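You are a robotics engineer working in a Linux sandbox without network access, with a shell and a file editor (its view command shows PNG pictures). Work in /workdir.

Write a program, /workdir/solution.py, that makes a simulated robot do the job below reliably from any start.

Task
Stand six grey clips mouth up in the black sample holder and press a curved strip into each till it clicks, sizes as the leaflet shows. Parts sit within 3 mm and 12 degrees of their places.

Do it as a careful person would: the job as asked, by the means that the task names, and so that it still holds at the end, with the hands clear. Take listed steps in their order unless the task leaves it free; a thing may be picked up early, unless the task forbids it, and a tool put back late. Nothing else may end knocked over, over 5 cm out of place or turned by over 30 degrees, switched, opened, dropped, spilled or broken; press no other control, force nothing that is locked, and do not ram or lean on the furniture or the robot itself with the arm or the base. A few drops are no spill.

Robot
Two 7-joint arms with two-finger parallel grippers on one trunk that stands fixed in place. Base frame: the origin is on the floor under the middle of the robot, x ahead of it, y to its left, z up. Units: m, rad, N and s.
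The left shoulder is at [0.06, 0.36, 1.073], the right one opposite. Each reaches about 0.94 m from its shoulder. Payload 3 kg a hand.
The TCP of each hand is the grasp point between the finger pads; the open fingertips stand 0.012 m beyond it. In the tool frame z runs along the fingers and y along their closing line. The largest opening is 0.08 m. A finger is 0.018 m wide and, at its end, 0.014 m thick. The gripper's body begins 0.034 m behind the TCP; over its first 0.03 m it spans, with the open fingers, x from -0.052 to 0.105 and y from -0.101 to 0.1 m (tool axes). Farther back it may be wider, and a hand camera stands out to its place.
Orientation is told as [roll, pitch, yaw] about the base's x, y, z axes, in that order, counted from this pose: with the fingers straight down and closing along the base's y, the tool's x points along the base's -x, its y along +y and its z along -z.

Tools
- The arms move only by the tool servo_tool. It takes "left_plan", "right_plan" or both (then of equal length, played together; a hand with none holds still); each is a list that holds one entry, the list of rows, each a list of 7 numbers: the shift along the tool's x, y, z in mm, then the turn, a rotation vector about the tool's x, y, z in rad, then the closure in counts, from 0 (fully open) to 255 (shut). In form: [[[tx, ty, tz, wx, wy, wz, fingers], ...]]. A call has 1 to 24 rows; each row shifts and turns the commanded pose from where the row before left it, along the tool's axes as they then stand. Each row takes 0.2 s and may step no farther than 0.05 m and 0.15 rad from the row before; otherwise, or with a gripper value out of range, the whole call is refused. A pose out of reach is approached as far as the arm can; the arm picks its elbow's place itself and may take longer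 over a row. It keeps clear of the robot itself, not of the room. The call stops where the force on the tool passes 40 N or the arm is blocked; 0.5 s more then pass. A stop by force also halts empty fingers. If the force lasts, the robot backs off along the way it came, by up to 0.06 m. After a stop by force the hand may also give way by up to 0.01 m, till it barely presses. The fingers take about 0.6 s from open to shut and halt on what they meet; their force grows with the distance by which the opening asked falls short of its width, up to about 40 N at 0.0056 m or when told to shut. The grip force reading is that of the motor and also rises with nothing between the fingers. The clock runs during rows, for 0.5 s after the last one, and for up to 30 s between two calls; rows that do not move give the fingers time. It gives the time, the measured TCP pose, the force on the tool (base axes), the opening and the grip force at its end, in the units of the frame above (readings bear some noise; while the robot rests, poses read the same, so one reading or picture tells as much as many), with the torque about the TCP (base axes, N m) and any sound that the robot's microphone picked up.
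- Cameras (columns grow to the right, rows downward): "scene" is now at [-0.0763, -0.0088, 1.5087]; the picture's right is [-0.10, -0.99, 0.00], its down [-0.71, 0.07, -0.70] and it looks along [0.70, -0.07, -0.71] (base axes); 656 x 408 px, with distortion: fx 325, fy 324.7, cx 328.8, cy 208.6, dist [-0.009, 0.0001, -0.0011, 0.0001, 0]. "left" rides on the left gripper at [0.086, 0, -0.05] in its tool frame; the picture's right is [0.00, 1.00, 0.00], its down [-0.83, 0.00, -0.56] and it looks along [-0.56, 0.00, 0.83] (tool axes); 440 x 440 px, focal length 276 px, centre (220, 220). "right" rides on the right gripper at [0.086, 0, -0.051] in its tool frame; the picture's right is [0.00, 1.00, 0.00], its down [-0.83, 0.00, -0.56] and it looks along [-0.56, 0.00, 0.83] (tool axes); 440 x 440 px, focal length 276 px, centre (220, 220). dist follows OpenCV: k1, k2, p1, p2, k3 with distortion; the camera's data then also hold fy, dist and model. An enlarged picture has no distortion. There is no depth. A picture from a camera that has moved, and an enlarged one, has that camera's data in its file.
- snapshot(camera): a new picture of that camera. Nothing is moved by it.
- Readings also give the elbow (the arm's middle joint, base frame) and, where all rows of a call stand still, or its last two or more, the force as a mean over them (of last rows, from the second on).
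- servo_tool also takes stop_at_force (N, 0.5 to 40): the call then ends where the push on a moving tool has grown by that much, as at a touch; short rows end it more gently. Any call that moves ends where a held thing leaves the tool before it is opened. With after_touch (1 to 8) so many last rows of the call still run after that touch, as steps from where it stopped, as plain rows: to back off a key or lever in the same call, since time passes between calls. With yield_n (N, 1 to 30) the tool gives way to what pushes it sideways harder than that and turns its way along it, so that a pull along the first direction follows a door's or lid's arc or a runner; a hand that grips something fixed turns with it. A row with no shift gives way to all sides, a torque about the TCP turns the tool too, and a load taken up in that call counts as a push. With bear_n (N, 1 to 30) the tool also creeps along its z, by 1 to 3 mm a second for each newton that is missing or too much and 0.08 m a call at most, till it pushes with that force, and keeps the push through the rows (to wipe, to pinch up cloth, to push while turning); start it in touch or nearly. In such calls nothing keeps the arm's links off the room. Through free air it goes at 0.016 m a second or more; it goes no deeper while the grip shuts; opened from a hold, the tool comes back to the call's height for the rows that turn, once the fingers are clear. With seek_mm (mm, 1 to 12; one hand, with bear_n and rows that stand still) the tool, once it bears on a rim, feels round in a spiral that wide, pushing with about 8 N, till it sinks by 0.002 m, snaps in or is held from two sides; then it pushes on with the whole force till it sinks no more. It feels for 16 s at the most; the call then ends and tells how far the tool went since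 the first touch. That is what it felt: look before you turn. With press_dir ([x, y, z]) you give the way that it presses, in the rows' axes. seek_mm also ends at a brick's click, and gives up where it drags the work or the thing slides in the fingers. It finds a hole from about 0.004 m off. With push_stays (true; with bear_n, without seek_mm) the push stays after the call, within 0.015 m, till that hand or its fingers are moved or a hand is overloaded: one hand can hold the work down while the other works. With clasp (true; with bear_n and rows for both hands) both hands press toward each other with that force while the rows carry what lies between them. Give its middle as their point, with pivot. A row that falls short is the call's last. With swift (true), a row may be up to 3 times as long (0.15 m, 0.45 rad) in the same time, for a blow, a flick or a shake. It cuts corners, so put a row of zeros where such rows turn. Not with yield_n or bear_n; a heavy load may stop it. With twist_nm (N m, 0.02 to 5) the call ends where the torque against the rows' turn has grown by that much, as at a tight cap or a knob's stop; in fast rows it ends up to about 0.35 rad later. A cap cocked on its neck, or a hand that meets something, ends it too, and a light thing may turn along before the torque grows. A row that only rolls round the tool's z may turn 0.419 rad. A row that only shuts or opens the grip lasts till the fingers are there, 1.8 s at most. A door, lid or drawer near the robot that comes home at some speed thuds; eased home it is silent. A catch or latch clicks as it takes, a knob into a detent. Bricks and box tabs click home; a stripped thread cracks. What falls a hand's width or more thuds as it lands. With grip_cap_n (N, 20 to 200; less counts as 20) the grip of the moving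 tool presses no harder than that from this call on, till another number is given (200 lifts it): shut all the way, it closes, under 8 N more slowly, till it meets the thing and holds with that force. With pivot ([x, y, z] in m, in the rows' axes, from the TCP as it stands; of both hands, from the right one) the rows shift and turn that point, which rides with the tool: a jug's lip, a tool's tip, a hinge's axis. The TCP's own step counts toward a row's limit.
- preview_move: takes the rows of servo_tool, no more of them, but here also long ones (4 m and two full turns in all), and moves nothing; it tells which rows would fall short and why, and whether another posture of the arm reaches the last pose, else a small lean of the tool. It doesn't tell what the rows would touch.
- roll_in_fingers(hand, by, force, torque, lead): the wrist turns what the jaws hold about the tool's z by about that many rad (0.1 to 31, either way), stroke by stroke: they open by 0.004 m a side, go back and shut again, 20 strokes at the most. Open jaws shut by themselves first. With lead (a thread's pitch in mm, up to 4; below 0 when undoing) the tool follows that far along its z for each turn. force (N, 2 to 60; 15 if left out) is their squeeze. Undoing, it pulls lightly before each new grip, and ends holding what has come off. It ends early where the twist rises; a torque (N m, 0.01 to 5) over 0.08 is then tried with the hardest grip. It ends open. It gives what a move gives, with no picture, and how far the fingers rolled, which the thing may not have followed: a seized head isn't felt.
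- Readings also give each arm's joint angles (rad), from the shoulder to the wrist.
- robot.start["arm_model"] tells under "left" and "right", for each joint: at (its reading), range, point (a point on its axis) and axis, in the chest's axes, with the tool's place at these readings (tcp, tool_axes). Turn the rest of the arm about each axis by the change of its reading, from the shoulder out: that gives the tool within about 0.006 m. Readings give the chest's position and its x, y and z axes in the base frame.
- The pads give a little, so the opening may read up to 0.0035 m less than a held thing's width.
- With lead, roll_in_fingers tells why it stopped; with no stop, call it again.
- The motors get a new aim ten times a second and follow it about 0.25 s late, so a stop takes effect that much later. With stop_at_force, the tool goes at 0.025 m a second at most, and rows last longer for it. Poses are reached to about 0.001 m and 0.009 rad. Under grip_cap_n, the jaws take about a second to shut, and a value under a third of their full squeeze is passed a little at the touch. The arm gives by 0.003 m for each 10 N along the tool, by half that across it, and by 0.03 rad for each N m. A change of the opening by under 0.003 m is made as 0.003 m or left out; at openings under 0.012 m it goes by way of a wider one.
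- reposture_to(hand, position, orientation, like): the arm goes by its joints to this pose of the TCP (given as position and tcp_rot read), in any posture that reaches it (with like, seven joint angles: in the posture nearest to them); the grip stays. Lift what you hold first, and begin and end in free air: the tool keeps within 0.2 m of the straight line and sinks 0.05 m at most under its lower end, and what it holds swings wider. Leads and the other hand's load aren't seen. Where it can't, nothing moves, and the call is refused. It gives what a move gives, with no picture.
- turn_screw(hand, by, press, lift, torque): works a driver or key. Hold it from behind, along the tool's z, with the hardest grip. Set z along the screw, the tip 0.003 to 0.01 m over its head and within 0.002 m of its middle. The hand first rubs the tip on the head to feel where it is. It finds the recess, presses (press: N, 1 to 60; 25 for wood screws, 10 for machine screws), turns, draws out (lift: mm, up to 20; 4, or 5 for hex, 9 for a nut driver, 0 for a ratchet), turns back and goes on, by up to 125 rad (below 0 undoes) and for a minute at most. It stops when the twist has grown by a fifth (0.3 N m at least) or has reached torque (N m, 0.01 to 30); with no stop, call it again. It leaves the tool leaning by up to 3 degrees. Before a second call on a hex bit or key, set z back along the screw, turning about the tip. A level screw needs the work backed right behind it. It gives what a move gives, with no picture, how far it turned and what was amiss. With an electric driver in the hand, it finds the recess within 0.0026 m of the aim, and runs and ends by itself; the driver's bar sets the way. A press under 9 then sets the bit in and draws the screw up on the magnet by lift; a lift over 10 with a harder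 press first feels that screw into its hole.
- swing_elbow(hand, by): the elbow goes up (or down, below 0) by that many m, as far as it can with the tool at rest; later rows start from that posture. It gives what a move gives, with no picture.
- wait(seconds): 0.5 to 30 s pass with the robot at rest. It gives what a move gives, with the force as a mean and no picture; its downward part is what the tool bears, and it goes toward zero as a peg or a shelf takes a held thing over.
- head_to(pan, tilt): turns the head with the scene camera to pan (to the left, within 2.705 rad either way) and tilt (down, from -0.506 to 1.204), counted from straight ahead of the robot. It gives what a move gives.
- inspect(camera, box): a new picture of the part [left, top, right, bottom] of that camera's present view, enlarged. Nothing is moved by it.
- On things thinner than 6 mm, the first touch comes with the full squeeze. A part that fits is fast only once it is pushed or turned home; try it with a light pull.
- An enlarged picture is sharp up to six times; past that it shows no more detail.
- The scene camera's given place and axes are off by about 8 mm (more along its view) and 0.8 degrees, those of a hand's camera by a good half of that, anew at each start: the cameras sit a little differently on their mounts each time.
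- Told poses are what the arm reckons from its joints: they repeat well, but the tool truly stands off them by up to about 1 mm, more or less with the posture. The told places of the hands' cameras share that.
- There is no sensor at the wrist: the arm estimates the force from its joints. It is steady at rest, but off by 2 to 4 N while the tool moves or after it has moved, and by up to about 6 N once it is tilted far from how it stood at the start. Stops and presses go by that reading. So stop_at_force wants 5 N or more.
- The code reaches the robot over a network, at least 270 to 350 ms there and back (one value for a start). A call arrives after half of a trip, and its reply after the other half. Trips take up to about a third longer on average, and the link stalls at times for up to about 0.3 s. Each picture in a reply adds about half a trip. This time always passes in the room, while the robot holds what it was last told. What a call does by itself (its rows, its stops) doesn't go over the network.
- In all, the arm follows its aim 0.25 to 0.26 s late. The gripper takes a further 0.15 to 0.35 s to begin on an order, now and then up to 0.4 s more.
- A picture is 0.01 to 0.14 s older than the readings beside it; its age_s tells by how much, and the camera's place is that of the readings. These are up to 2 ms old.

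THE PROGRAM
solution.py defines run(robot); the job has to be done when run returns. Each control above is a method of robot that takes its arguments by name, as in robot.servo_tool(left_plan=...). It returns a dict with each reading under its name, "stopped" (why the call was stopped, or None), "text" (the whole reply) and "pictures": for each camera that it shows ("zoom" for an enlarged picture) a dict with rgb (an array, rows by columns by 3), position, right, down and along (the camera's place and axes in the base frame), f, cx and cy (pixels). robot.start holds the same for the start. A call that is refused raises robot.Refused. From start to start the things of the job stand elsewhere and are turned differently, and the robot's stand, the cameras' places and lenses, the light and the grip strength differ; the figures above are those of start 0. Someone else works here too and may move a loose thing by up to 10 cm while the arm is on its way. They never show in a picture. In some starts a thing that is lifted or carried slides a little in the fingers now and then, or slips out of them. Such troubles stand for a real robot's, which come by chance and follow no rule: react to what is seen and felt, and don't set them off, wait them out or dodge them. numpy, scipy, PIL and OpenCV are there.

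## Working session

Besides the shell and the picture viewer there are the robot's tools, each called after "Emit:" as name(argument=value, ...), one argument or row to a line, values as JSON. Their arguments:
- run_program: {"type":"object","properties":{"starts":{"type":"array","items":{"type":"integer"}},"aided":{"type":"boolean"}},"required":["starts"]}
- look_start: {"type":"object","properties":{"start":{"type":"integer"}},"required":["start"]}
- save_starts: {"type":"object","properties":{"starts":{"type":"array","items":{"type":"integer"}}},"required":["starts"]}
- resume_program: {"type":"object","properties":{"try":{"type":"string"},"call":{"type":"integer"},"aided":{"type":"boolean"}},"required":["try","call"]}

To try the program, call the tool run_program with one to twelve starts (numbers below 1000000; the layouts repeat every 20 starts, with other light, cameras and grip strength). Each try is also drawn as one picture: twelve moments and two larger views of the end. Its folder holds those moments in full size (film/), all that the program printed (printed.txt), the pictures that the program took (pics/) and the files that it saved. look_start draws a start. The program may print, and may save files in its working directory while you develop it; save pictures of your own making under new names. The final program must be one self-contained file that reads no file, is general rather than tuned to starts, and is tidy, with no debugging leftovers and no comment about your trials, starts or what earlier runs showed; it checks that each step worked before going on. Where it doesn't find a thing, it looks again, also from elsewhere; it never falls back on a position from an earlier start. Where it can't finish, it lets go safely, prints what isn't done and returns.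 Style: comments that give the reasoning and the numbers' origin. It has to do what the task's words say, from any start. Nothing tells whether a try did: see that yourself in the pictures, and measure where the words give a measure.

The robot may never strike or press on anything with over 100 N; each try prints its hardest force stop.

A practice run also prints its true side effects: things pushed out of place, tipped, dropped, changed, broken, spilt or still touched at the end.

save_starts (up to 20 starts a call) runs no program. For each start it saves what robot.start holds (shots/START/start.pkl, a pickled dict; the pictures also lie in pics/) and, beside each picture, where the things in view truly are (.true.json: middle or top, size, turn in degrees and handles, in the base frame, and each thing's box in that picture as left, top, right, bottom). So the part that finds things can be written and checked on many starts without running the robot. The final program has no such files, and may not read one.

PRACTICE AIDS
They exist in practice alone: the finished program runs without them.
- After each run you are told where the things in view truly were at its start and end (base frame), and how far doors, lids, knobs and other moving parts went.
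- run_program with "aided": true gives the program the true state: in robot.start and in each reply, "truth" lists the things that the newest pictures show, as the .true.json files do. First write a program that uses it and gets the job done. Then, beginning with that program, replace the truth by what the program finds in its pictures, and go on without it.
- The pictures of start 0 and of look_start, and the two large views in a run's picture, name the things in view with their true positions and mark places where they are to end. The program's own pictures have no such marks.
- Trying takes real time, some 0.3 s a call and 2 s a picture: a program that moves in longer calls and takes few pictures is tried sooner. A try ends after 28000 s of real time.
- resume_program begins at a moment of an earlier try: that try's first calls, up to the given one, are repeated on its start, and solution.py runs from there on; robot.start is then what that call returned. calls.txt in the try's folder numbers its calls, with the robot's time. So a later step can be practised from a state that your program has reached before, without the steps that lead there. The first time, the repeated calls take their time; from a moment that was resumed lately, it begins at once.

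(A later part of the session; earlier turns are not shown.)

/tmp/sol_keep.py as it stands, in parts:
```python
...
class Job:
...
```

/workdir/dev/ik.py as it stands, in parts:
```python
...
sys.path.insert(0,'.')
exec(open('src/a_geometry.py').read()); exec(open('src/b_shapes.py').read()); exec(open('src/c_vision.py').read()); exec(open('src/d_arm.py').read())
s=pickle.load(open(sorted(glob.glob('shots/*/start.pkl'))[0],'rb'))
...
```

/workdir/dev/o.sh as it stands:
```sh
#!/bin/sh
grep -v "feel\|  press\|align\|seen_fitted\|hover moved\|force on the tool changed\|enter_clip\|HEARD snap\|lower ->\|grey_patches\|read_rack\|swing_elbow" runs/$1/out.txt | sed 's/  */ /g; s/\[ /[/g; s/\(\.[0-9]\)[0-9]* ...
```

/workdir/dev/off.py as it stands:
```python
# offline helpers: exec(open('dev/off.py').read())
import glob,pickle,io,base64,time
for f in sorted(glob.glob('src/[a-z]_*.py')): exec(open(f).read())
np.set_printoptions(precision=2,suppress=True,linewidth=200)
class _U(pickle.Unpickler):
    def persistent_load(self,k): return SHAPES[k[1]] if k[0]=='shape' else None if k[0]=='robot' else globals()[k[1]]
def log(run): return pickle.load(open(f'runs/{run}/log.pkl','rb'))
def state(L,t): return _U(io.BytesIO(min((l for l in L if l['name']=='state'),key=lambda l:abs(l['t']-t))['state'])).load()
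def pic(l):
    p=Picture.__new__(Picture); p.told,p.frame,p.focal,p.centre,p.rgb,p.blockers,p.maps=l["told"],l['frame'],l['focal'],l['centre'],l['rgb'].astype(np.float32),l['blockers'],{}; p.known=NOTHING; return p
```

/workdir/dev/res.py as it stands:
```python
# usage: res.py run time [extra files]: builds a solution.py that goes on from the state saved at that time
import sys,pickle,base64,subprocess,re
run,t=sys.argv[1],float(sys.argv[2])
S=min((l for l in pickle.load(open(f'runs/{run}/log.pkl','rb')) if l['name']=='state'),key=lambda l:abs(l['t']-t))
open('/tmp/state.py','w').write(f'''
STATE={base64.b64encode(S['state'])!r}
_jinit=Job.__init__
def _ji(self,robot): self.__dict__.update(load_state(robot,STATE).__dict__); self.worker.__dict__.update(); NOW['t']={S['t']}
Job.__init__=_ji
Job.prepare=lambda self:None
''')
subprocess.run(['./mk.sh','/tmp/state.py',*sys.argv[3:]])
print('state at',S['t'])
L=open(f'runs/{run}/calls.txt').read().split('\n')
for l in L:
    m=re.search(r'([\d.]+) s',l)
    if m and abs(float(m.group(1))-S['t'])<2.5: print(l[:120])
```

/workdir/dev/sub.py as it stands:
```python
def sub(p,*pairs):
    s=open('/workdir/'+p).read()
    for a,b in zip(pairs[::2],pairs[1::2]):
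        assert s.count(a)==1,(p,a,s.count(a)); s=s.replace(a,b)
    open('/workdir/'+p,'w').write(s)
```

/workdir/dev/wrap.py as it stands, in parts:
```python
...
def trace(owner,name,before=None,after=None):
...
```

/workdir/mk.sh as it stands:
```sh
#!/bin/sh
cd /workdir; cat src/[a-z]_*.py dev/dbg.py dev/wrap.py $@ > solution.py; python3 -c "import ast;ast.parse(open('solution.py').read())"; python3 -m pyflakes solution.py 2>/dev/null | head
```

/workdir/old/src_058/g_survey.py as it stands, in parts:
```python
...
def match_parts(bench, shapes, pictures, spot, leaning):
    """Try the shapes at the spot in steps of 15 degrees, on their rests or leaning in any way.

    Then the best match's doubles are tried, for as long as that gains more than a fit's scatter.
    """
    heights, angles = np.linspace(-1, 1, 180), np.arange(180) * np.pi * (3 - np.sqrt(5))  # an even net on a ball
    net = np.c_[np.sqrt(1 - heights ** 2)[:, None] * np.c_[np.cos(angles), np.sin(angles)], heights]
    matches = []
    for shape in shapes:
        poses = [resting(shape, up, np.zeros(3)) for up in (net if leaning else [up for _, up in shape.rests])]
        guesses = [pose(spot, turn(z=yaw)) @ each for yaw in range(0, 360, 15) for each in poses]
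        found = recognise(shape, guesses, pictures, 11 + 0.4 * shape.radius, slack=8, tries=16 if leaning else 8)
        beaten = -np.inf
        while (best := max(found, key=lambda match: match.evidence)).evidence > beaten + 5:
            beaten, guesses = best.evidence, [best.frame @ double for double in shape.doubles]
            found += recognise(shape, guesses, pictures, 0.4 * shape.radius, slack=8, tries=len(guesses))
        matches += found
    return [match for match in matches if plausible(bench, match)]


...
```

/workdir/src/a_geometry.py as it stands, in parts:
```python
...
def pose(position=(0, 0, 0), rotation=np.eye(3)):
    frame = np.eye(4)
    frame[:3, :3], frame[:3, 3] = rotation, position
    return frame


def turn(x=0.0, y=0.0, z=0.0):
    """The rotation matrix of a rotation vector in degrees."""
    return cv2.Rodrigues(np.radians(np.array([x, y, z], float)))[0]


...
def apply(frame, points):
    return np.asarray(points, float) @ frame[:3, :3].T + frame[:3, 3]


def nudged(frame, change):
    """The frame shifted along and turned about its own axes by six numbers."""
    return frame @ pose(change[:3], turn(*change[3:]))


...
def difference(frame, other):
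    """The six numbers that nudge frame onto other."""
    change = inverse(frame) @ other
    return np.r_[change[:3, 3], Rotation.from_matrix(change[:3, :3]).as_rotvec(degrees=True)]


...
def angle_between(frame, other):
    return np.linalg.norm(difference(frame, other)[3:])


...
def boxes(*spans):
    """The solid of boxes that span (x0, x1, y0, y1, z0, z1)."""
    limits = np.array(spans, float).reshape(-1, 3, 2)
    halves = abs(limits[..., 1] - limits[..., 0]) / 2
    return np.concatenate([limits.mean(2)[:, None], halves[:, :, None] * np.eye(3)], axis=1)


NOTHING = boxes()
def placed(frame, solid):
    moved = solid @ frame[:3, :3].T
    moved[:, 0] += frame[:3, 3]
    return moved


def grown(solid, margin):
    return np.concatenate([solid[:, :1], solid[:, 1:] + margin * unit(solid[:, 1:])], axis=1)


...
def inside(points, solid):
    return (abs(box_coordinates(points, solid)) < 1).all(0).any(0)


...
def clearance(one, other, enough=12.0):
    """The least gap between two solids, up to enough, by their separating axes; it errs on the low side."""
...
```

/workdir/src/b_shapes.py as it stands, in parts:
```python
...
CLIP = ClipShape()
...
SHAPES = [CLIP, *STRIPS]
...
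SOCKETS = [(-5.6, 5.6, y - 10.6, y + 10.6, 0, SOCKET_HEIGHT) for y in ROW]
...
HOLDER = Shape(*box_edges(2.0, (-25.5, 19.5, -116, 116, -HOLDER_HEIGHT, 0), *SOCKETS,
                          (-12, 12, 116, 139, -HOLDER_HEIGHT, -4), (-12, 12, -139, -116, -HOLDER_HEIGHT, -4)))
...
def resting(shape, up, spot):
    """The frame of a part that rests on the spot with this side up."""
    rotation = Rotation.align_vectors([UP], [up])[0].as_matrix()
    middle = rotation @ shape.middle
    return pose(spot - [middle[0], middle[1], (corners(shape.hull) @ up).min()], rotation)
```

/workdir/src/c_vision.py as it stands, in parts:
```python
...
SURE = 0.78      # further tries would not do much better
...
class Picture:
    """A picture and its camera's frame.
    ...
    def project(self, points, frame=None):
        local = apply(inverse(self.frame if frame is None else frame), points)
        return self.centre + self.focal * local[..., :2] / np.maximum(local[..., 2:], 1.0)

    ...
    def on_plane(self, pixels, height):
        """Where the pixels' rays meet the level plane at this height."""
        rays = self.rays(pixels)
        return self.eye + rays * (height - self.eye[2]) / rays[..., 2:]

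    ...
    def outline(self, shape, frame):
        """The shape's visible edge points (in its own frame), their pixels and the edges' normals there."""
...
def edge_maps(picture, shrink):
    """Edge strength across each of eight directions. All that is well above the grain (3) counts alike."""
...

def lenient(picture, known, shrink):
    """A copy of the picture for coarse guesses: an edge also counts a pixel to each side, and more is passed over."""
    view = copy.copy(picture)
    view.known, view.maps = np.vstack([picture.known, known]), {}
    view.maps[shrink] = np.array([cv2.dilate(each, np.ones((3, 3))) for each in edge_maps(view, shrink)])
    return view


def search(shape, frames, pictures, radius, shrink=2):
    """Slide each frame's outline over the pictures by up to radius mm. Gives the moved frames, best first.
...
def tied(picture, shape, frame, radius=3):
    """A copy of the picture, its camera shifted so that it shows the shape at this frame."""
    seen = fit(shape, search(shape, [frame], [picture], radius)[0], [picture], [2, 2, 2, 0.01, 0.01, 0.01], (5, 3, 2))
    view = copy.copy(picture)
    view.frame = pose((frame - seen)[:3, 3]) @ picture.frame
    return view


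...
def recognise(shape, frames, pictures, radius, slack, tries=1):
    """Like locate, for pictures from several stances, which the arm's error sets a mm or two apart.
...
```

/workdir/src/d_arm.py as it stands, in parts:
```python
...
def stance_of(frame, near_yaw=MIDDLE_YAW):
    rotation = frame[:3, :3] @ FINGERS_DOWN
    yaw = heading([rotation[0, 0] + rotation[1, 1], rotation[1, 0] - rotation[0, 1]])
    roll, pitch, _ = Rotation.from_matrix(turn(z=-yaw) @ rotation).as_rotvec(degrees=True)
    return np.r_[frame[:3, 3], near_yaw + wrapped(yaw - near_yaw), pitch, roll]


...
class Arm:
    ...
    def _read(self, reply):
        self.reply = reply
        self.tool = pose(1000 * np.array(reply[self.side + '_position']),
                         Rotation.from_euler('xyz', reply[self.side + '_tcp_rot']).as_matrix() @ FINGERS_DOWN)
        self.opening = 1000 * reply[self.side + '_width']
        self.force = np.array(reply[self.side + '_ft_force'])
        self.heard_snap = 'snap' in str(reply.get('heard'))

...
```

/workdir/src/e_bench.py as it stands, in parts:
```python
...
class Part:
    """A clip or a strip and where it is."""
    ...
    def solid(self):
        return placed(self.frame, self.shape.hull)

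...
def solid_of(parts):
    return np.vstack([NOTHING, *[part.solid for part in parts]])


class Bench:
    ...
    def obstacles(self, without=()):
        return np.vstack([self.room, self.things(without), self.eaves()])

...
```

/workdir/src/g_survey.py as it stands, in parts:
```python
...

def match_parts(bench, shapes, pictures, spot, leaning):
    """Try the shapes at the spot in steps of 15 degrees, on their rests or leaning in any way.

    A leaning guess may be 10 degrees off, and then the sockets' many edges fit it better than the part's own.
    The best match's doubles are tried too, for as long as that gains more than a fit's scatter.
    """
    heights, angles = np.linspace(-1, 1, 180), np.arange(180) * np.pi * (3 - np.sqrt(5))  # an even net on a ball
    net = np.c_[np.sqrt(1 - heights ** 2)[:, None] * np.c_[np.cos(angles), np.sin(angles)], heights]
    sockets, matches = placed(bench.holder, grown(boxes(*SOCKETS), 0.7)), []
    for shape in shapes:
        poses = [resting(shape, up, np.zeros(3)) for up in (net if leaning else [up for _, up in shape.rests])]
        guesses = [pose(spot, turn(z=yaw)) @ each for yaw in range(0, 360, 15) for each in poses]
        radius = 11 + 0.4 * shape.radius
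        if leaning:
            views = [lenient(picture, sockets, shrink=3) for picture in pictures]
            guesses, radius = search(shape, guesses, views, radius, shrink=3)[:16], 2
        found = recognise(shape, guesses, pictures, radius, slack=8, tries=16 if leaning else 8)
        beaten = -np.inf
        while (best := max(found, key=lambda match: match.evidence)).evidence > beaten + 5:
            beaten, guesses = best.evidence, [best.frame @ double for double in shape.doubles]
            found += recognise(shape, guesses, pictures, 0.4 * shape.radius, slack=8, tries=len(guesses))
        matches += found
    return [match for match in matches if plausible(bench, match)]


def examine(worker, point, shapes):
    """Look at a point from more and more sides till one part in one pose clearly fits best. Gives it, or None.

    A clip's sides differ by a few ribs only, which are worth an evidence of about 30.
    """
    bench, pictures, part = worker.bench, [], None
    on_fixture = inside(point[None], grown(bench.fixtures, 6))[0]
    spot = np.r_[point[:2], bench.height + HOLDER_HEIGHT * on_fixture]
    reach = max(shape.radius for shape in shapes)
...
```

View /workdir/pics/m.png

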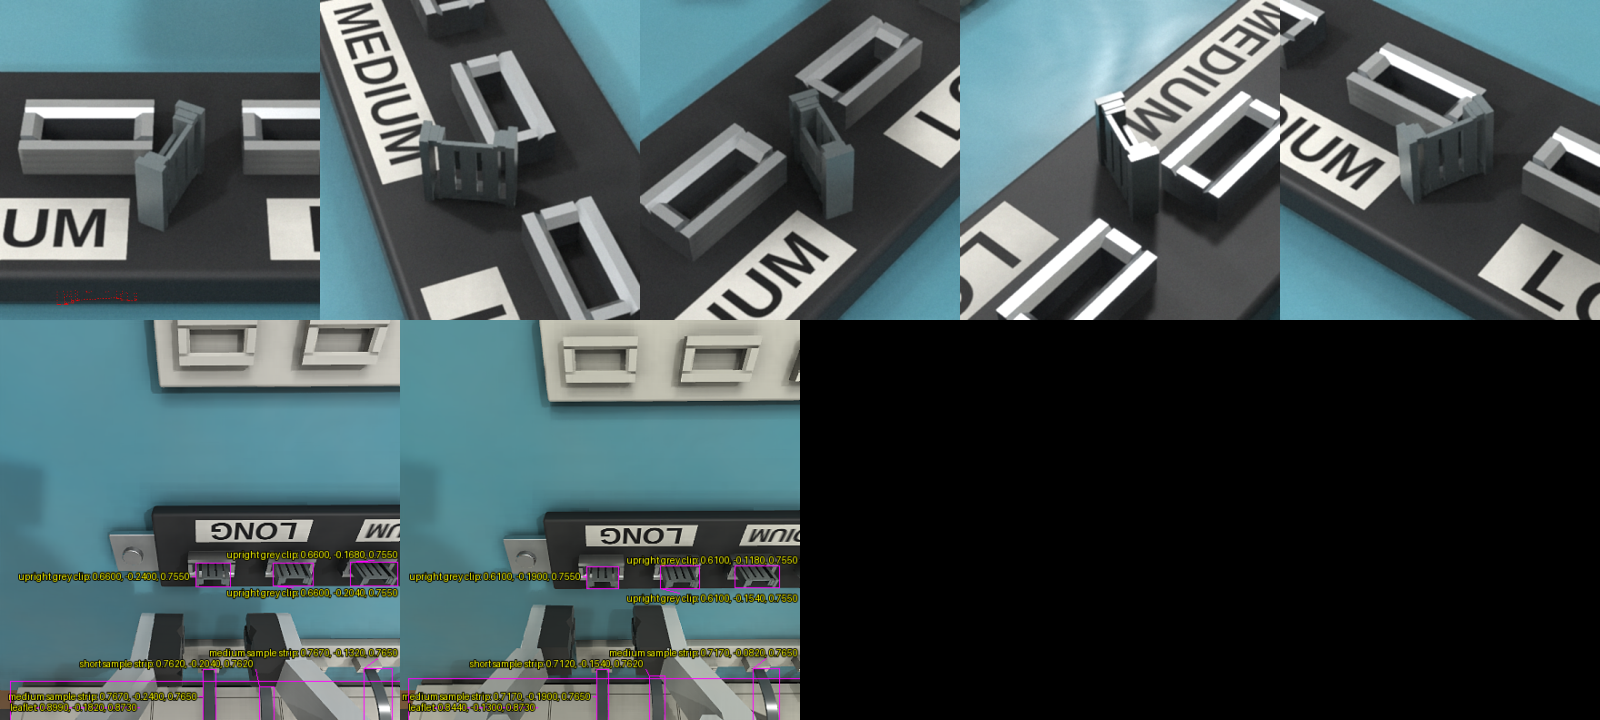

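```bash
cd /workdir; cat > /tmp/c.py <<'E'
exec(open('dev/off.py').read())
class _P(pickle.Pickler):
    def persistent_id(self,o):
        if isinstance(o,Shape): return ('shape',SHAPES.index(o))
        if isinstance(o,type) and o.__name__ in ('Bench','Part'): return ('class',o.__name__)
C=[c for c in _U(open('dev/c2.pkl','rb')).load() if c['tag'] in ('125 120','125 139','125 158','054_start103 1047','035_start10 1546','035_start11 1849','056_start112 201','125 325')]
for run,t0,t1 in (('060_start122',330,445),('060_start123',280,319),('060_start121',750,764),('060_start121',420,435),('060_start125',280,319),('060_start123',145,157)):
    L=log(run); J=state(L,max(l['t'] for l in L if l['name']=='state' and l['t']<t0)); B=J.bench
    g=[l for l in L if l['name']=='examine' and t0<l['t']<t1]
    ps=[dict(l,frame=nudged(l['told'],J.arm.mount),drawn=[],fits=[]) for l in g]
    fs=[f for f,q in zip(g[-1]['fits'],map(float,g[-1]['text'].split()[-len(g[-1]['fits']):]))]
    B2=state(L,min(l['t'] for l in L if l['name']=='state' and l['t']>t1)).bench
    p0=pic(ps[0]); spot=p0.on_plane(np.array(p0.rgb.shape[1::-1])/2,B.height+13)-[0,0,5]
    P=[pic(l) for l in ps]
    for p in P: p.known=grown(solid_of(B.parts),1.5)
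    ms=match_parts(B,[CLIP],P,spot,False)
    if not any(m.support>0.75 for m in ms): ms+=match_parts(B,[CLIP],P,spot,True)
    m=max(ms,key=lambda m:m.evidence); print(run,t0,len(ps),m.evidence,m.support,Part(CLIP,m.frame).middle,m.frame[2,:3],flush=True)
    C.append(dict(tag=f'{run} {t0}',bench=B,pics=ps,shape=CLIP,frame=m.frame,spot=spot,lean=20))
_P(open('dev/c3.pkl','wb')).dump(C)
E
export OMP_NUM_THREADS=1 OPENBLAS_NUM_THREADS=1; python3 /tmp/c.py
cat > /tmp/d3.py <<'E'
exec(open('dev/off.py').read())
import sys
C=_U(open('dev/c3.pkl','rb')).load()[int(sys.argv[1])::2]
heights, angles = np.linspace(-1, 1, 180), np.arange(180) * np.pi * (3 - np.sqrt(5))
net = np.c_[np.sqrt(1 - heights ** 2)[:, None] * np.c_[np.cos(angles), np.sin(angles)], heights]
def ranks(c,variants,shrink=3):
    shape,B,spot=c['shape'],c['bench'],c['spot']; radius=11+0.4*shape.radius
    poses=[resting(shape,up,np.zeros(3)) for up in net]
    frames=[pose(spot, turn(z=yaw)) @ e for e in poses for yaw in range(0,360,15)]
    middles=np.array([apply(f,shape.middle) for f in frames])
    grid=spot+np.mgrid[-radius:radius:2,-radius:radius:2,-8:shape.radius+12:2].reshape(3,-1).T
    grid=grid[(grid[:,2]>B.height)&~inside(grid,placed(B.holder,HOLDER.solid[:1]))]
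    socks=placed(B.holder,boxes(*SOCKETS)); labels=placed(B.holder,boxes((-23.5,-10,-100,100,0,0.1)))
    tot={v:np.zeros((len(frames),len(grid)),np.float32) for v in variants}
    for l in c['pics'][:2]:
        M={}
        for v in variants:
            p=pic(l); p.known=np.vstack([grown(solid_of(B.parts),1.5),grown(socks,0.7) if 's' in v else NOTHING,labels if 'l' in v else NOTHING])
            m=np.array([cv2.dilate(x,np.ones((3,3))) for x in edge_maps(p,shrink)])
            if 'n' in v:  # less the local mean: busy places gain less
                m=m-0.7*np.array([cv2.GaussianBlur(np.maximum(x,0),(0,0),6) for x in m])
            M[v]=m
        p.blockers=NOTHING
        span=int(1.2*radius*p.focal/np.linalg.norm(middles[0]-p.eye)/shrink)+1
        W={v:np.lib.stride_tricks.sliding_window_view(np.pad(M[v],((0,0),(span,span+1),(span,span+1))),(2*span+1,)*2,axis=(1,2)) for v in variants}
        G=p.project(grid)
        for i,(f,mid) in enumerate(zip(frames,middles)):
            _,px,n=p.outline(shape,f); px,n=px[::3],n[::3]
            col,row=np.round((px+0.5)/shrink-0.5).astype(int).T; d=np.round(np.arctan2(n[:,1],n[:,0])*8/np.pi).astype(int)%8
            u,w=np.clip(np.round((G-p.project(mid))/shrink).astype(int)+span,0,2*span).T
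            for v in variants:
                s=W[v][d,row,col].sum(0)/np.sqrt(max(len(px),7))
                tot[v][i]+=cv2.dilate(s,np.ones((7,7)))[w,u]
    T=Part(shape,c['frame']); eq=[c['frame']]+[c['frame']@d for d in shape.doubles]
    good=np.array([min(np.degrees(np.arccos(np.clip((np.trace(e[:3,:3].T@f[:3,:3])-1)/2,-1,1))) for e in eq)<14 for f in frames])
    out=[]
    for v in variants:
        best=tot[v].argmax(1); order=np.argsort(-tot[v].max(1)); ok=good&(np.linalg.norm(grid[best]-T.middle,axis=1)<(5 if shape is CLIP else 10))
        r=np.nonzero(ok[order])[0]; out.append(int(r[0]) if len(r) else -1)
    return out
V=['','s','sl','sn']
print(V)
for c in C[::-1]:
    t=time.time(); print(c['tag'],c['shape'].name,ranks(c,V),'%.0fs'%(time.time()-t),flush=True)
E
(timeout 1500 python3 /tmp/d3.py 0 > /tmp/d0.txt 2>&1 &); (timeout 1500 python3 /tmp/d3.py 1 > /tmp/d1.txt 2>&1 &); sleep 400; cat /tmp/d0.txt /tmp/d1.txt
```

```text
060_start122 330 5 554.9634050221243 0.7740465906427632 [ 648.65 -181.35  754.66] [-0.  0.  1.]
060_start123 280 3 364.09267952751117 0.8572512063523301 [735.31 -97.33 745.39] [-0.72 -0.69 -0.  ]
060_start121 750 2 264.6632481040543 0.888011811116289 [614.4  -64.18 752.21] [-0.    0.88  0.48]
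060_start121 420 2 191.17925711540488 0.851069696244732 [627.87 -98.42 754.16] [-1.   -0.01  0.  ]
060_start125 280 4 662.9109617658455 0.9314217271380008 [542.45 -64.42 749.75] [-0. -1.  0.]
060_start123 145 2 293.44888879827806 0.8645218529456357 [ 704.59 -126.17  760.27] [-0. -0.  1.]
['', 's', 'sl', 'sn']
060_start125 280 clip [0, 0, 2371, 0] 38s
060_start121 750 clip [0, 1, 1, 0] 40s
060_start122 330 clip [4, 87, 22, 0] 40s
125 158 clip [0, 0, 0, 0] 42s
125 120 clip [0, 0, 0, 0] 45s
054_start103 1047 long strip [5, 5, 5, 0] 26s
035_start10 1546 long strip [59, 100, 4, 2] 30s
['', 's', 'sl', 'sn']
060_start123 145 clip [0, -1, 1348, 3686] 39s
060_start121 420 clip [0, 0, 0, 0] 46s
060_start123 280 clip [0, 0, 0, 0] 42s
125 325 clip [1, 3, 3, 3] 45s
125 139 clip [0, 0, 0, 0] 46s
056_start112 201 clip [0, 0, 0, 0] 50s
035_start11 1849 long strip [1, 1, 1, 2] 25s
```

```bash
cd /workdir; python3 - <<'E'
s=open('/tmp/d3.py').read()
s=s.replace("grown(socks,0.7) if 's' in v else NOTHING,labels if 'l' in v else NOTHING","NOTHING")
s=s.replace("""            if 'n' in v:  # less the local mean: busy places gain less
                m=m-0.7*np.array([cv2.GaussianBlur(np.maximum(x,0),(0,0),6) for x in m])""","""            m=m-v[0]*np.array([cv2.GaussianBlur(np.maximum(x,0) if v[2] else x,(0,0),v[1]) for x in m])""")
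s=s.replace("V=['','s','sl','sn']","V=[(0.7,6,1),(1,6,1),(1,6,0),(1,3,0)]")
s=s.replace("    return out\n","""    old=[]
    ca=[{},{}]
    for v in variants[:3:2]:
        ps=[pic(l) for l in c['pics'][:2]]
        for p,k in zip(ps,ca):
            p.known=grown(solid_of(B.parts),1.5)
            m=np.array([cv2.dilate(x,np.ones((3,3))) for x in edge_maps(p,shrink)])
            p.maps[3]=m-v[0]*np.array([cv2.GaussianBlur(np.maximum(x,0) if v[2] else x,(0,0),v[1]) for x in m])
            def ol(s,f,p=p,k=k):
                if id(f) not in k: k[id(f)]=Picture.outline(p,s,f)
                return k[id(f)]
            p.outline=ol
        F=search(shape,frames,ps,radius,3)
        old.append(next((i for i,f in enumerate(F[:300]) if np.linalg.norm(apply(f,shape.middle)-T.middle)<(5 if shape is CLIP else 10) and min(angle_between(e,f) for e in eq)<14),-1))
    return out,old
""")
open('/tmp/d4.py','w').write(s)
E
export OMP_NUM_THREADS=1 OPENBLAS_NUM_THREADS=1; (timeout 1500 python3 /tmp/d4.py 0 > /tmp/d0.txt 2>&1 &); (timeout 1500 python3 /tmp/d4.py 1 > /tmp/d1.txt 2>&1 &); sleep 570; cat /tmp/d0.txt /tmp/d1.txt
```

```text
[(0.7, 6, 1), (1, 6, 1), (1, 6, 0), (1, 3, 0)]
060_start125 280 clip ([0, 0, 0, 1], [0, 0]) 81s
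060_start121 750 clip ([0, 0, 0, 0], [0, 0]) 82s
060_start122 330 clip ([0, 0, 0, 0], [0, 0]) 74s
125 158 clip ([0, 0, 0, 0], [0, 0]) 77s
125 120 clip ([0, 0, 0, 0], [0, 0]) 76s
054_start103 1047 long strip ([0, 0, 0, 0], [0, 0]) 49s
035_start10 1546 long strip ([1, 0, 1, 3], [0, 0]) 56s
[(0.7, 6, 1), (1, 6, 1), (1, 6, 0), (1, 3, 0)]
060_start123 145 clip ([0, 0, 0, 0], [0, 0]) 75s
060_start121 420 clip ([0, 0, 0, 0], [0, 0]) 78s
060_start123 280 clip ([0, 0, 0, 0], [0, 0]) 77s
125 325 clip ([1, 1, 2, 18], [1, 34]) 75s
125 139 clip ([0, 0, 0, 0], [0, 0]) 77s
056_start112 201 clip ([0, 0, 0, 0], [0, 0]) 87s
035_start11 1849 long strip ([2, 2, 2, 32], [1, 5]) 51s
```

```bash
cd /workdir; cat > /tmp/e.py <<'E'
from sub import sub
sub('src/c_vision.py','''def lenient(picture, known, shrink):
    """A copy of the picture for coarse guesses: an edge also counts a pixel to each side, and more is passed over."""
    view = copy.copy(picture)
    view.known, view.maps = np.vstack([picture.known, known]), {}
    view.maps[shrink] = np.array([cv2.dilate(each, np.ones((3, 3))) for each in edge_maps(view, shrink)])
    return view
''','''def lenient(picture, shrink):
    """A copy of the picture for guesses that are up to 10 degrees off: an edge also counts a pixel to each side.

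    It counts less where edges crowd within 2 mm (6 pixels), as on the sockets and labels, since anything fits there.
    """
    view, wide = copy.copy(picture), [cv2.dilate(each, np.ones((3, 3))) for each in edge_maps(picture, shrink)]
    view.maps = {shrink: np.array([each - 0.7 * cv2.GaussianBlur(np.maximum(each, 0), (0, 0), 6) for each in wide])}
    return view
''')
sub('src/g_survey.py','''    A leaning guess may be 10 degrees off, and then the sockets' many edges fit it better than the part's own.
    The best match's doubles are tried too, for as long as that gains more than a fit's scatter.
''','''    Then the best match's doubles are tried, for as long as that gains more than a fit's scatter.
''','''    sockets, matches = placed(bench.holder, grown(boxes(*SOCKETS), 0.7)), []
''','''    views, matches = [lenient(picture, shrink=3) for picture in pictures], []
''','''        radius = 11 + 0.4 * shape.radius
        if leaning:
            views = [lenient(picture, sockets, shrink=3) for picture in pictures]
            guesses, radius = search(shape, guesses, views, radius, shrink=3)[:16], 2
        found = recognise(shape, guesses, pictures, radius, slack=8, tries=16 if leaning else 8)
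''','''        guesses = search(shape, guesses, views, 11 + 0.4 * shape.radius, shrink=3)[:16 if leaning else 8]
        found = recognise(shape, guesses, pictures, 2, slack=8, tries=len(guesses))
''')
E
cd dev; PYTHONPATH=. python3 /tmp/e.py; cd ..; cat > /tmp/g.py <<'E'
exec(open('dev/off.py').read())
import sys
C=_U(open('dev/c2.pkl','rb')).load()+_U(open('dev/c3.pkl','rb')).load()[-6:]
new=match_parts
src=open('old/src_058/g_survey.py').read(); exec(src[src.index('def match_parts'):src.index('def examine')]); old=match_parts
for i,c in list(enumerate(C))[int(sys.argv[1])::2]:
    B,shape=c['bench'],c['shape']; ps=[pic(l) for l in c['pics'][:2]]; t=time.time(); row=[]
    for p in ps: p.known=grown(solid_of(B.parts),1.5)
    for f in (new,old):
        ms=f(B,[shape],ps,c['spot'],False); lean=not any(m.support>SURE for m in ms)
        if lean: ms+=f(B,[shape],ps,c['spot'],True)
        m=max(ms,key=lambda m:m.evidence,default=None)
        row+=[m.evidence if m else 0,angle_between(m.frame,c['frame']) if m else -1,int(lean)]
    print(i,c['tag'].replace(' ','@'),shape.name.split()[0],'%.0f %.0f %d  %.0f %.0f %d'%tuple(row),'%.0fs'%(time.time()-t),flush=True)
E
export OMP_NUM_THREADS=1 OPENBLAS_NUM_THREADS=1; (python3 /tmp/g.py 0 > /tmp/d0.txt 2>&1 &); python3 /tmp/g.py 1 > /tmp/d1.txt 2>&1; sleep 100; wc -l /tmp/d[01].txt
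```

```text
Still running in the background as job /tmp/bash_jobs.1000/b78d1e96093c (pid 13617).
```

```bash
wc -l /tmp/d[01].txt; cat /tmp/d[01].txt | awk '{d=$4-$7; if (d<-15) w++; else if (d>15) b++; else s++; if (d<-15||d>15||$6!=$9) print} END{print "worse",w,"better",b,"same",s}'
```

```text
  91 /tmp/d0.txt
  87 /tmp/d1.txt
 178 total
4 035_start10@427 clip 387 0 1  245 2 1 78s
10 035_start10@1239 medium 159 4 0  125 2 0 11s
20 035_start11@1444 short 61 5 1  118 0 0 30s
46 041_start5@183 clip 332 0 0  333 0 1 43s
64 042_start64@38 clip 324 0 0  347 0 0 9s
84 042_start79@993 clip 258 90 0  315 1 0 12s
88 042_start79@1176 clip 261 90 0  284 0 0 8s
104 044_start72@868 long 234 0 0  216 0 0 7s
128 049_start72@727 long 0 -1 1  100 16 1 61s
148 052_start99@1537 long 170 4 0  187 2 0 10s
156 053_start100@55 clip 318 0 0  299 0 0 10s
166 054_start103@852 long 213 166 0  117 160 1 30s
5 035_start10@484 clip 379 0 0  400 0 0 8s
17 035_start11@884 clip 281 1 0  302 0 0 10s
21 035_start11@1565 medium 129 1 1  94 17 1 50s
39 041_start4@38 clip 361 0 1  346 0 0 49s
57 041_start5@1149 clip 273 0 0  291 0 0 9s
77 042_start79@601 clip 383 0 0  362 0 0 11s
79 042_start79@741 clip 270 90 0  289 0 0 9s
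89 042_start79@1257 clip 375 0 0  357 0 0 11s
91 042_start79@1326 clip 259 90 0  313 0 0 11s
139 051_start99@853 medium 182 0 0  164 0 0 9s
141 052_start99@914 medium 193 2 0  170 1 0 14s
155 052_start99@2030 long 125 3 0  100 3 1 33s
163 053_start104@39 clip 358 0 0  358 0 1 37s
167 054_start103@1047 long 212 180 0  100 97 1 29s
worse 11 better 12 same 155
```

```bash
cd /workdir; wc -l /tmp/d[01].txt | tail -1; cat /tmp/d[01].txt | awk '$1>167 {d=$4-$7; if (d<-15||d>15||$6!=$9) print}'; echo; cat /tmp/d[01].txt | awk '$6==1 && $9==1 {n++; if ($4>$7+15) b++; if ($4<$7-15) w++} END{print n" leaning in both:",b" better",w" worse"}'; cat /tmp/d[01].txt | awk '$9==0 && $8>30'; cat > /tmp/h.py <<'E'
exec(open('dev/off.py').read())
C=_U(open('dev/c2.pkl','rb')).load()
ims=[]
for i in (84,91,20,128):
    c=C[i]
    for l in c['pics'][:2]:
        im=np.clip(l['rgb'][...,::-1]*1.2,0,255).astype(np.uint8).copy(); p=tied(pic(l),c['shape'],c['frame'])
        for u in p.outline(c['shape'],c['frame'])[1]: cv2.circle(im,tuple(np.round(u).astype(int)),0,(0,0,255),-1)
        ims.append(cv2.resize(cv2.rotate(im,cv2.ROTATE_180),(330,330),interpolation=cv2.INTER_AREA))
cv2.imwrite('pics/m.png',np.vstack([np.hstack(ims[:4]),np.hstack(ims[4:])]))
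E
python3 /tmp/h.py
```

```text
 202 total
192 125@139 clip 296 0 1  0 -1 1 70s
198 060_start121@750 clip 255 0 0  254 0 1 41s
189 059_start125@46 clip 339 0 0  312 0 0 10s
191 125@120 clip 297 0 1  0 -1 1 69s
193 125@158 clip 306 0 1  0 -1 1 61s
199 060_start121@420 clip 213 0 0  191 0 0 11s

12 leaning in both: 5 better 1 worse
72 042_start79@200 clip 282 90 0  282 90 0 11s
76 042_start79@483 clip 270 90 0  270 90 0 10s
82 042_start79@882 clip 264 90 0  261 90 0 9s
90 042_start79@1281 clip 280 90 0  272 90 0 8s
172 056_start106@35 clip 249 180 0  253 180 0 7s
73 042_start79@253 clip 299 90 0  299 90 0 12s
75 042_start79@424 clip 280 90 0  275 90 0 7s
81 042_start79@822 clip 281 0 0  277 90 0 7s
85 042_start79@1053 clip 263 90 0  267 180 0 7s
87 042_start79@1143 clip 237 90 0  239 90 0 7s
```

View /workdir/pics/m.png

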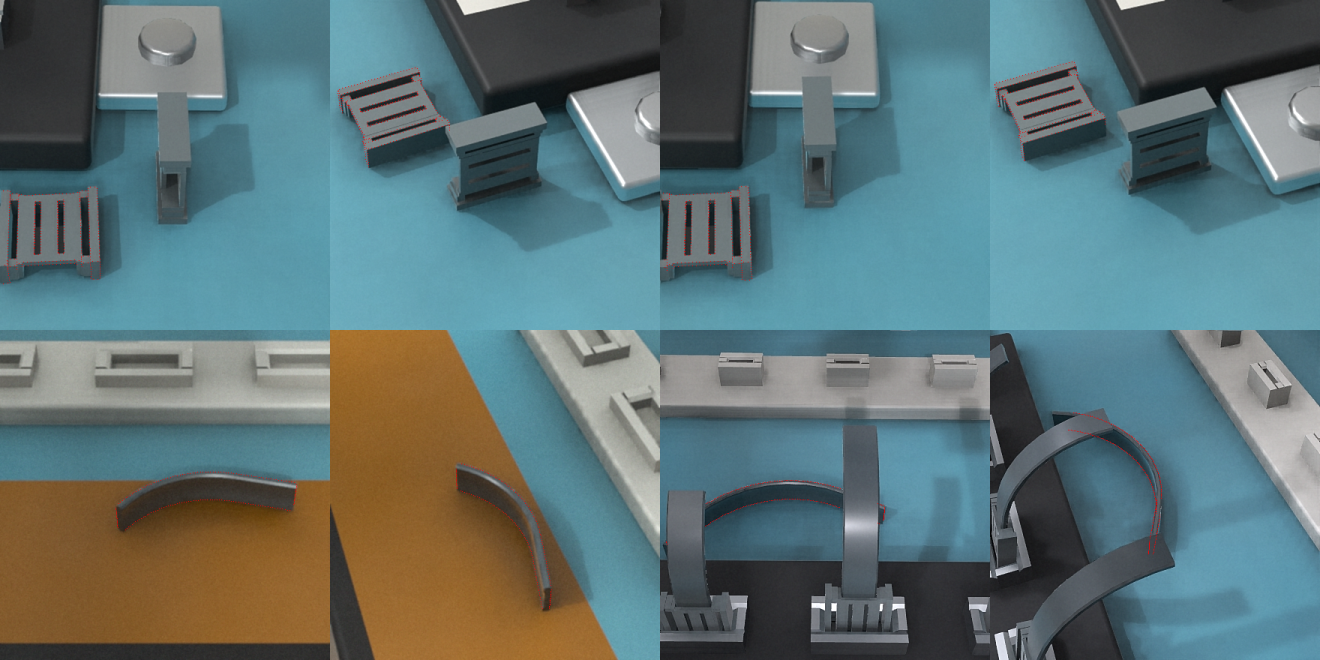

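```bash
cd /workdir; cat > /tmp/h.py <<'E'
exec(open('dev/off.py').read())
C=_U(open('dev/c2.pkl','rb')).load()
_pl=plausible
for i in (20,128):
    c=C[i]; B,shape=c['bench'],c['shape']; print(c['tag'],len(c['pics']),c['spot'],Part(shape,c['frame']).middle,'bottom %.1f'%(Part(shape,c['frame']).bottom-B.height))
    for n in sorted({2,len(c['pics'])}):
        ps=[pic(l) for l in c['pics'][:n]]
        for p in ps: p.known=grown(solid_of(B.parts),1.5)
        allm=[]
        def plausible(b,m): allm.append(m); return _pl(b,m)
        match_parts(B,[shape],ps,c['spot'],False)
        for m in sorted(allm,key=lambda m:-m.evidence)[:4]:
            p=Part(shape,m.frame); print(n,'   %.0f %.2f'%(m.evidence,m.support),difference(c['frame'],m.frame),'bottom %.1f'%(p.bottom-B.height),'clear %.1f'%clearance(p.solid,B.obstacles()),_pl(B,m))
E
python3 /tmp/h.py
```

```text
035_start11 1444 2 [487.19 -51.8  739.24] [486.49 -60.9  742.73] bottom -0.3
2    71 0.75 [-0.12 -2.84  1.73 -4.05  1.09 -9.82] bottom -3.1 clear -2.1 False
2    66 0.73 [-0.17 -3.04  1.7  -3.86  0.61 -9.89] bottom -3.4 clear -2.4 False
2    65 0.73 [-0.19 -3.13  1.84 -3.87  0.73 -9.88] bottom -3.5 clear -2.5 False
2    65 0.73 [-0.18 -3.27  1.97 -3.92  0.73 -9.83] bottom -3.6 clear -2.6 False
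049_start72 727 3 [605.29 -74.62 740.03] [596.08 -61.14 742.83] bottom -1.5
2    63 0.68 [-6.73 -7.15  2.02 -5.3   6.17  9.53] bottom -8.1 clear -7.1 False
2    62 0.69 [-5.96 -5.88  6.97 -7.07 14.32  7.12] bottom -6.9 clear -5.9 False
2    48 0.66 [-5.61 -4.41  6.04 -6.41 13.73  6.21] bottom -5.4 clear -4.4 False
2    29 0.61 [-5.86 -5.82  1.78 -8.76  9.4   8.73] bottom -6.7 clear -5.7 False
3    246 0.87 [ 0.27  0.13  0.39 -0.07  0.24 -0.01] bottom -1.3 clear -0.3 True
3    225 0.84 [  38.7    -0.4    47.82  138.91    0.21 -114.16] bottom -2.0 clear -1.0 True
3    219 0.86 [  46.48   -1.43   46.7  -125.35   -0.5   129.  ] bottom -3.0 clear -2.0 True
3    199 0.80 [-0.18 -0.03 -0.78 -0.67 -0.48 -0.74] bottom -1.2 clear -0.2 True
```

```bash
cd /workdir; cat > /tmp/m.py <<'E'
MAX_SETBACKS,MAX_TIME=10,3000
_ji2=Job.__init__
def _ji3(self,robot):
    _ji2(self,robot); a=self.arm; a._read(robot.start); a.aim=stance_of(a.tool); a.closure=float(255*(1-a.opening/80))
    self.bench.parts=[p for p in self.bench.parts if p.shape is not CLIP or p.socket is not None]; self.unsure=True
Job.__init__=_ji3
E
python3 dev/res.py 059_start125 291.9 /tmp/m.py | head -1; sed -n 310,313p runs/058_start125/calls.txt; python3 dev/lint.py 2>&1 | tail -3
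```

```text
state at 291.9
310 704.4 s servo_tool
311 705.8 s servo_tool
312 706.1 s inspect
313 706.6 s preview_move
blank lines before ----||def pose(position=(0, 0, 0), rotat
blank lines before ----||def boxes(*spans):|    """The soli
1850 lines
```

Emit:
resume_program(
  try="058_start125",
  call=311,
)

```text
start 125: the program ran to its end; ended at 1150 s after 321 calls; force stops 0; side effects: none; picture: runs/061_start125/film.png
truly, at the start (base frame, m): upright grey clip middle [0.62, -0.087, 0.747], turned -73.0 degrees; upright grey clip middle [0.575, -0.157, 0.755], turned 78.0 degrees; upright grey clip middle [0.604, 0.061, 0.747], turned -5.0 degrees; upright grey clip middle [0.575, -0.104, 0.755], turned 147.0 degrees; upright grey clip middle [0.642, -0.313, 0.747], turned 100.0 degrees; upright grey clip middle [0.428, 0.009, 0.747], turned 79.0 degrees; short sample strip middle [0.662, -0.154, 0.762], turned -90.0 degrees; short sample strip middle [0.662, -0.046, 0.762], turned -90.0 degrees; medium sample strip middle [0.667, -0.19, 0.765], turned -90.0 degrees; medium sample strip middle [0.667, -0.082, 0.765], turned -90.0 degrees; long sample strip middle [0.675, -0.01, 0.768], turned -90.0 degrees; long sample strip middle [0.675, -0.118, 0.768], turned -90.0 degrees; white sample box lid flap middle [0.445, 0.159, 0.741], turned to 0.0 degrees (shut 90.0, open 0.0); white sample box left lid wing middle [0.56, 0.252, 0.741], turned to 0.0 degrees (shut 90.0, open 0.0); ink pad middle [0.36, -0.598, 0.828], turned 180.0 degrees; yellow packet middle [0.65, 0.252, 0.75], turned -85.0 degrees
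truly, at the end (base frame, m): upright grey clip middle [0.56, -0.046, 0.755], turned -90.0 degrees; upright grey clip middle [0.56, -0.01, 0.755], turned -90.0 degrees; upright grey clip middle [0.561, -0.082, 0.755], turned -90.0 degrees; upright grey clip middle [0.561, -0.19, 0.755], turned -90.0 degrees; upright grey clip middle [0.561, -0.154, 0.755], turned -90.0 degrees; upright grey clip middle [0.561, -0.118, 0.755], turned -90.0 degrees; short sample strip middle [0.566, -0.046, 0.766], turned -90.0 degrees; short sample strip middle [0.566, -0.01, 0.766], turned -90.0 degrees; medium sample strip middle [0.575, -0.118, 0.768], turned -90.0 degrees; medium sample strip middle [0.575, -0.082, 0.768], turned -89.0 degrees; long sample strip middle [0.583, -0.19, 0.77], turned -90.0 degrees; long sample strip middle [0.583, -0.154, 0.77], turned -90.0 degrees; leaflet middle [0.794, -0.13, 0.873], turned -90.0 degrees; white sample box lid flap middle [0.445, 0.159, 0.741], turned to 0.0 degrees (shut 90.0, open 0.0); white sample box middle [0.445, 0.462, 0.741], turned -180.0 degrees; white sample box back wall middle [0.445, 0.356, 0.741], turned to -0.0 degrees (shut 90.0, open 0.0)
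truly, parts that move: white sample box lid flap turns from 90 (shut) to 0 (open) degrees: 0 at the start, 0 to 0 on the way, 0 at the end; white sample box left lid wing turns from 90 (shut) to 0 (open) degrees: 0 at the start, 0 to 0 on the way, 0 at the end; white sample box back wall turns from 90 (shut) to 0 (open) degrees: -0 at the start, -0 to -0 on the way, -0 at the end; white sample box right side turns from 90 (shut) to 0 (open) degrees: 0 at the start, 0 to 0 on the way, 0 at the end; white sample box right back ear turns from 90 (shut) to 0 (open) degrees: 0 at the start, 0 to 0 on the way, 0 at the end; white sample box lid turns from 90 (shut) to 0 (open) degrees: 0 at the start, 0 to 0 on the way, 0 at the end; white sample box right lid wing turns from 90 (shut) to 0 (open) degrees: 0 at the start, 0 to 0 on the way, 0 at the end
```

```bash
cd /workdir; sh dev/o.sh 061_start125 200 | head -24; grep -c SETBACK runs/061_start125/out.txt; cat dev/lint.py; python3 dev/lint.py; sed -n '/def next_move/,$p' src/h_plan.py; sed -n '/^class Grip/,/^def at_height/p' src/f_worker.py
```

```text
 705.8 == STEP clip 5
 760.3 examine -> [564.4 -98.4 744.6 ] => clip at [563.6 -100.1 749.8 ] up=[-0. -1. 0.] yaw=-179 q=0.9/658 rival 656 n=5 (38.0s)
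 760.3 next_move -> clip at [563.6 -100.1 749.8 ] up=[-0. -1. 0.] yaw=-179 slack 0.0: w=14.4 pick [563.6 -103.1 761.0 -88.9 -0. 0. ] to [496.2 -256.1 753.0 0.1 -0. -0. ] (0.7s)
 786.3 pick -> q=0.9 [563.2 -98.0 749.8 ] w=13.3 dev [-1.9 0. 0.2 0. -0.2 0. ]
 786.3 carry clip tip height 41 legs [3, 1]
 789.9 STOP right [506.8 -234.5 792.8] [-1.6 0.3 1. ] : the held thing left the tool; the commanded pose is now the mea
 789.9 SETBACK the right arm was stopped: stopped in row 13 (right hand): the held thing left the tool; the commanded pose is now the measured one q 0.9
 792.7 == STEP clip 5
 805.7 examine -> [506.3 -203.8 744.6 ] => clip at [506.8 -203.5 741.8 ] up=[-0. 1. 0.] yaw=-116 q=0.9/369 rival 199 n=2 (5.8s)
 805.7 next_move -> clip at [506.8 -203.5 741.8 ] up=[-0. 1. 0.] yaw=-116 slack 1.5: w=14.4 pick [500.3 -200.4 753.6 153.9 44. -0. ] to [457.9 -250.3 753.7 -29.8 -46. -0. ] (0.6s)
 824.5 pick -> q=0.9 [508.6 -203.2 741.8 ] w=13.3 dev [1.0 0. -1.0 0. 0.1 0. ]
 824.5 carry clip tip height 24 legs [3, 1]
 846.8 == STEP clip 5
 846.8 next_move -> clip at [468.2 -256.1 746.5] up=[0. 0. 1.] yaw=60 slack 1.5: w=14.4 pick [468.2 -256.1 759.8 150.1 0. 0. ] to GOAL (0.0s)
 861.5 pick -> q=0.9 [470.8 -257.4 746.5] w=13.7 dev [-0.0 0. -0.0 0. 0.0 0. ]
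 861.5 carry clip tip height 28 legs [1]
 870.4 carry clip tip height 36 legs [3, 1]
 877.2 sink -> (np.True_, 3, array([-0.0, 0.0, -0.2])) (0.0s)
 881.1 == STEP short strip 0
 881.1 next_move -> short strip at [661.6 -46.9 762.2] up=[-0.0 0. 1. ] yaw=0 slack 0.0: w=7.4 pick [659.9 -46.9 774.3 0.0 -5. 0. ] to GOAL (0.1s)
 892.1 pick -> q=0.9 [661.0 -46.2 762.2] w=6.7 dev [-0.6 0. -0.1 0. -0.0 0. ]
 892.1 carry short strip tip height 48 legs [3, 1]
 899.2 carry short strip tip height 48 legs [3, 1]
 925.9 press_home -> True F=[-1.8 -0.9 23.6] foot z 1.0 (0.0s)
1
import ast,re,collections,builtins,glob
s=''.join(open(f).read() for f in sorted(glob.glob('src/[a-z]_*.py'))); T=ast.parse(s)
used=collections.Counter([n.id for n in ast.walk(T) if isinstance(n,ast.Name) and isinstance(n.ctx,ast.Load)]+[n.attr for n in ast.walk(T) if isinstance(n,ast.Attribute) and isinstance(n.ctx,ast.Load)])
defd=set()
for n in ast.walk(T):
    if isinstance(n,(ast.FunctionDef,ast.ClassDef)): defd.add(n.name)
    elif isinstance(n,ast.Name) and isinstance(n.ctx,ast.Store): defd.add(n.id)
    elif isinstance(n,ast.Attribute) and isinstance(n.ctx,ast.Store): defd.add(n.attr)
    elif isinstance(n,ast.arg): defd.add(n.arg)
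    elif isinstance(n,ast.alias): defd.add(n.asname or n.name)
    elif isinstance(n,ast.ExceptHandler) and n.name: defd.add(n.name)
print('unused',[d for d in defd if not used[d]])
print('undefined',{n.id for n in ast.walk(T) if isinstance(n,ast.Name) and n.id not in defd and not hasattr(builtins,n.id)})
for f in ast.walk(T):
    if isinstance(f,ast.FunctionDef):
        loads={n.id for n in ast.walk(f) if isinstance(n,ast.Name) and isinstance(n.ctx,ast.Load)}
        st={n.id for n in ast.walk(f) if isinstance(n,ast.Name) and isinstance(n.ctx,ast.Store)}|{a.arg for a in f.args.args}
        if st-loads-{'_','self'}: print(f.name,'unused locals',st-loads)
for i,l in enumerate(s.split('\n'),1):
    if len(l)>120 or l!=l.rstrip(): print('line',i,len(l),l[:60])
for m in re.finditer(r'[^\n]\n\n?(def |class |# -----.*\n# \w)',s): print('blank lines before',s[m.end()-10:m.end()+30].replace('\n','|'))
print(len(s.split('\n')),'lines')
unused ['run', '_']
undefined set()
blank lines before ----||def pose(position=(0, 0, 0), rotat
blank lines before ----||def boxes(*spans):|    """The soli
1850 lines
    def next_move(self, part, goal, slack):
        """(grip, place), where the place may be the goal; or None. slack is extra room round the fingers."""
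        if clearance(part.solid, self.bench.eaves()) < LEAST_GAP:
            return None
        for grip in self.free_grips(part, fitting_grips(part), slack, goal):
            return grip, goal
        tips = [(*tip, then) for then in (onward_grips, carrying_grips, None) for tip in tipping_grips(part)]
        carries = carrying_grips(part), sliding_grips(part, self.bench.things([part]))
        for up, options, next_grips in [*tips, *[(part.rest[1], each, onward_grips) for each in carries]]:
            for grip in itertools.islice(self.free_grips(part, options, slack), 4):
                if (place := self.place_for(part, grip, up, next_grips)) is not None:
                    return grip, place
        return None


class Grip(collections.namedtuple('Grip', 'pinch tool slide', defaults=[0])):
    """How the hand holds a part: the pinch, the tool's frame in the part's frame, and how far closing slides it."""

    @property
    def landing(self):
        """The tool's frame in the part's frame before the fingers close."""
        return self.tool @ pose([0, self.slide, 0])

    @property
    def opening(self):
        return self.pinch.width + PLAY + 2 * abs(self.slide)


def at_height(stance, height):
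```

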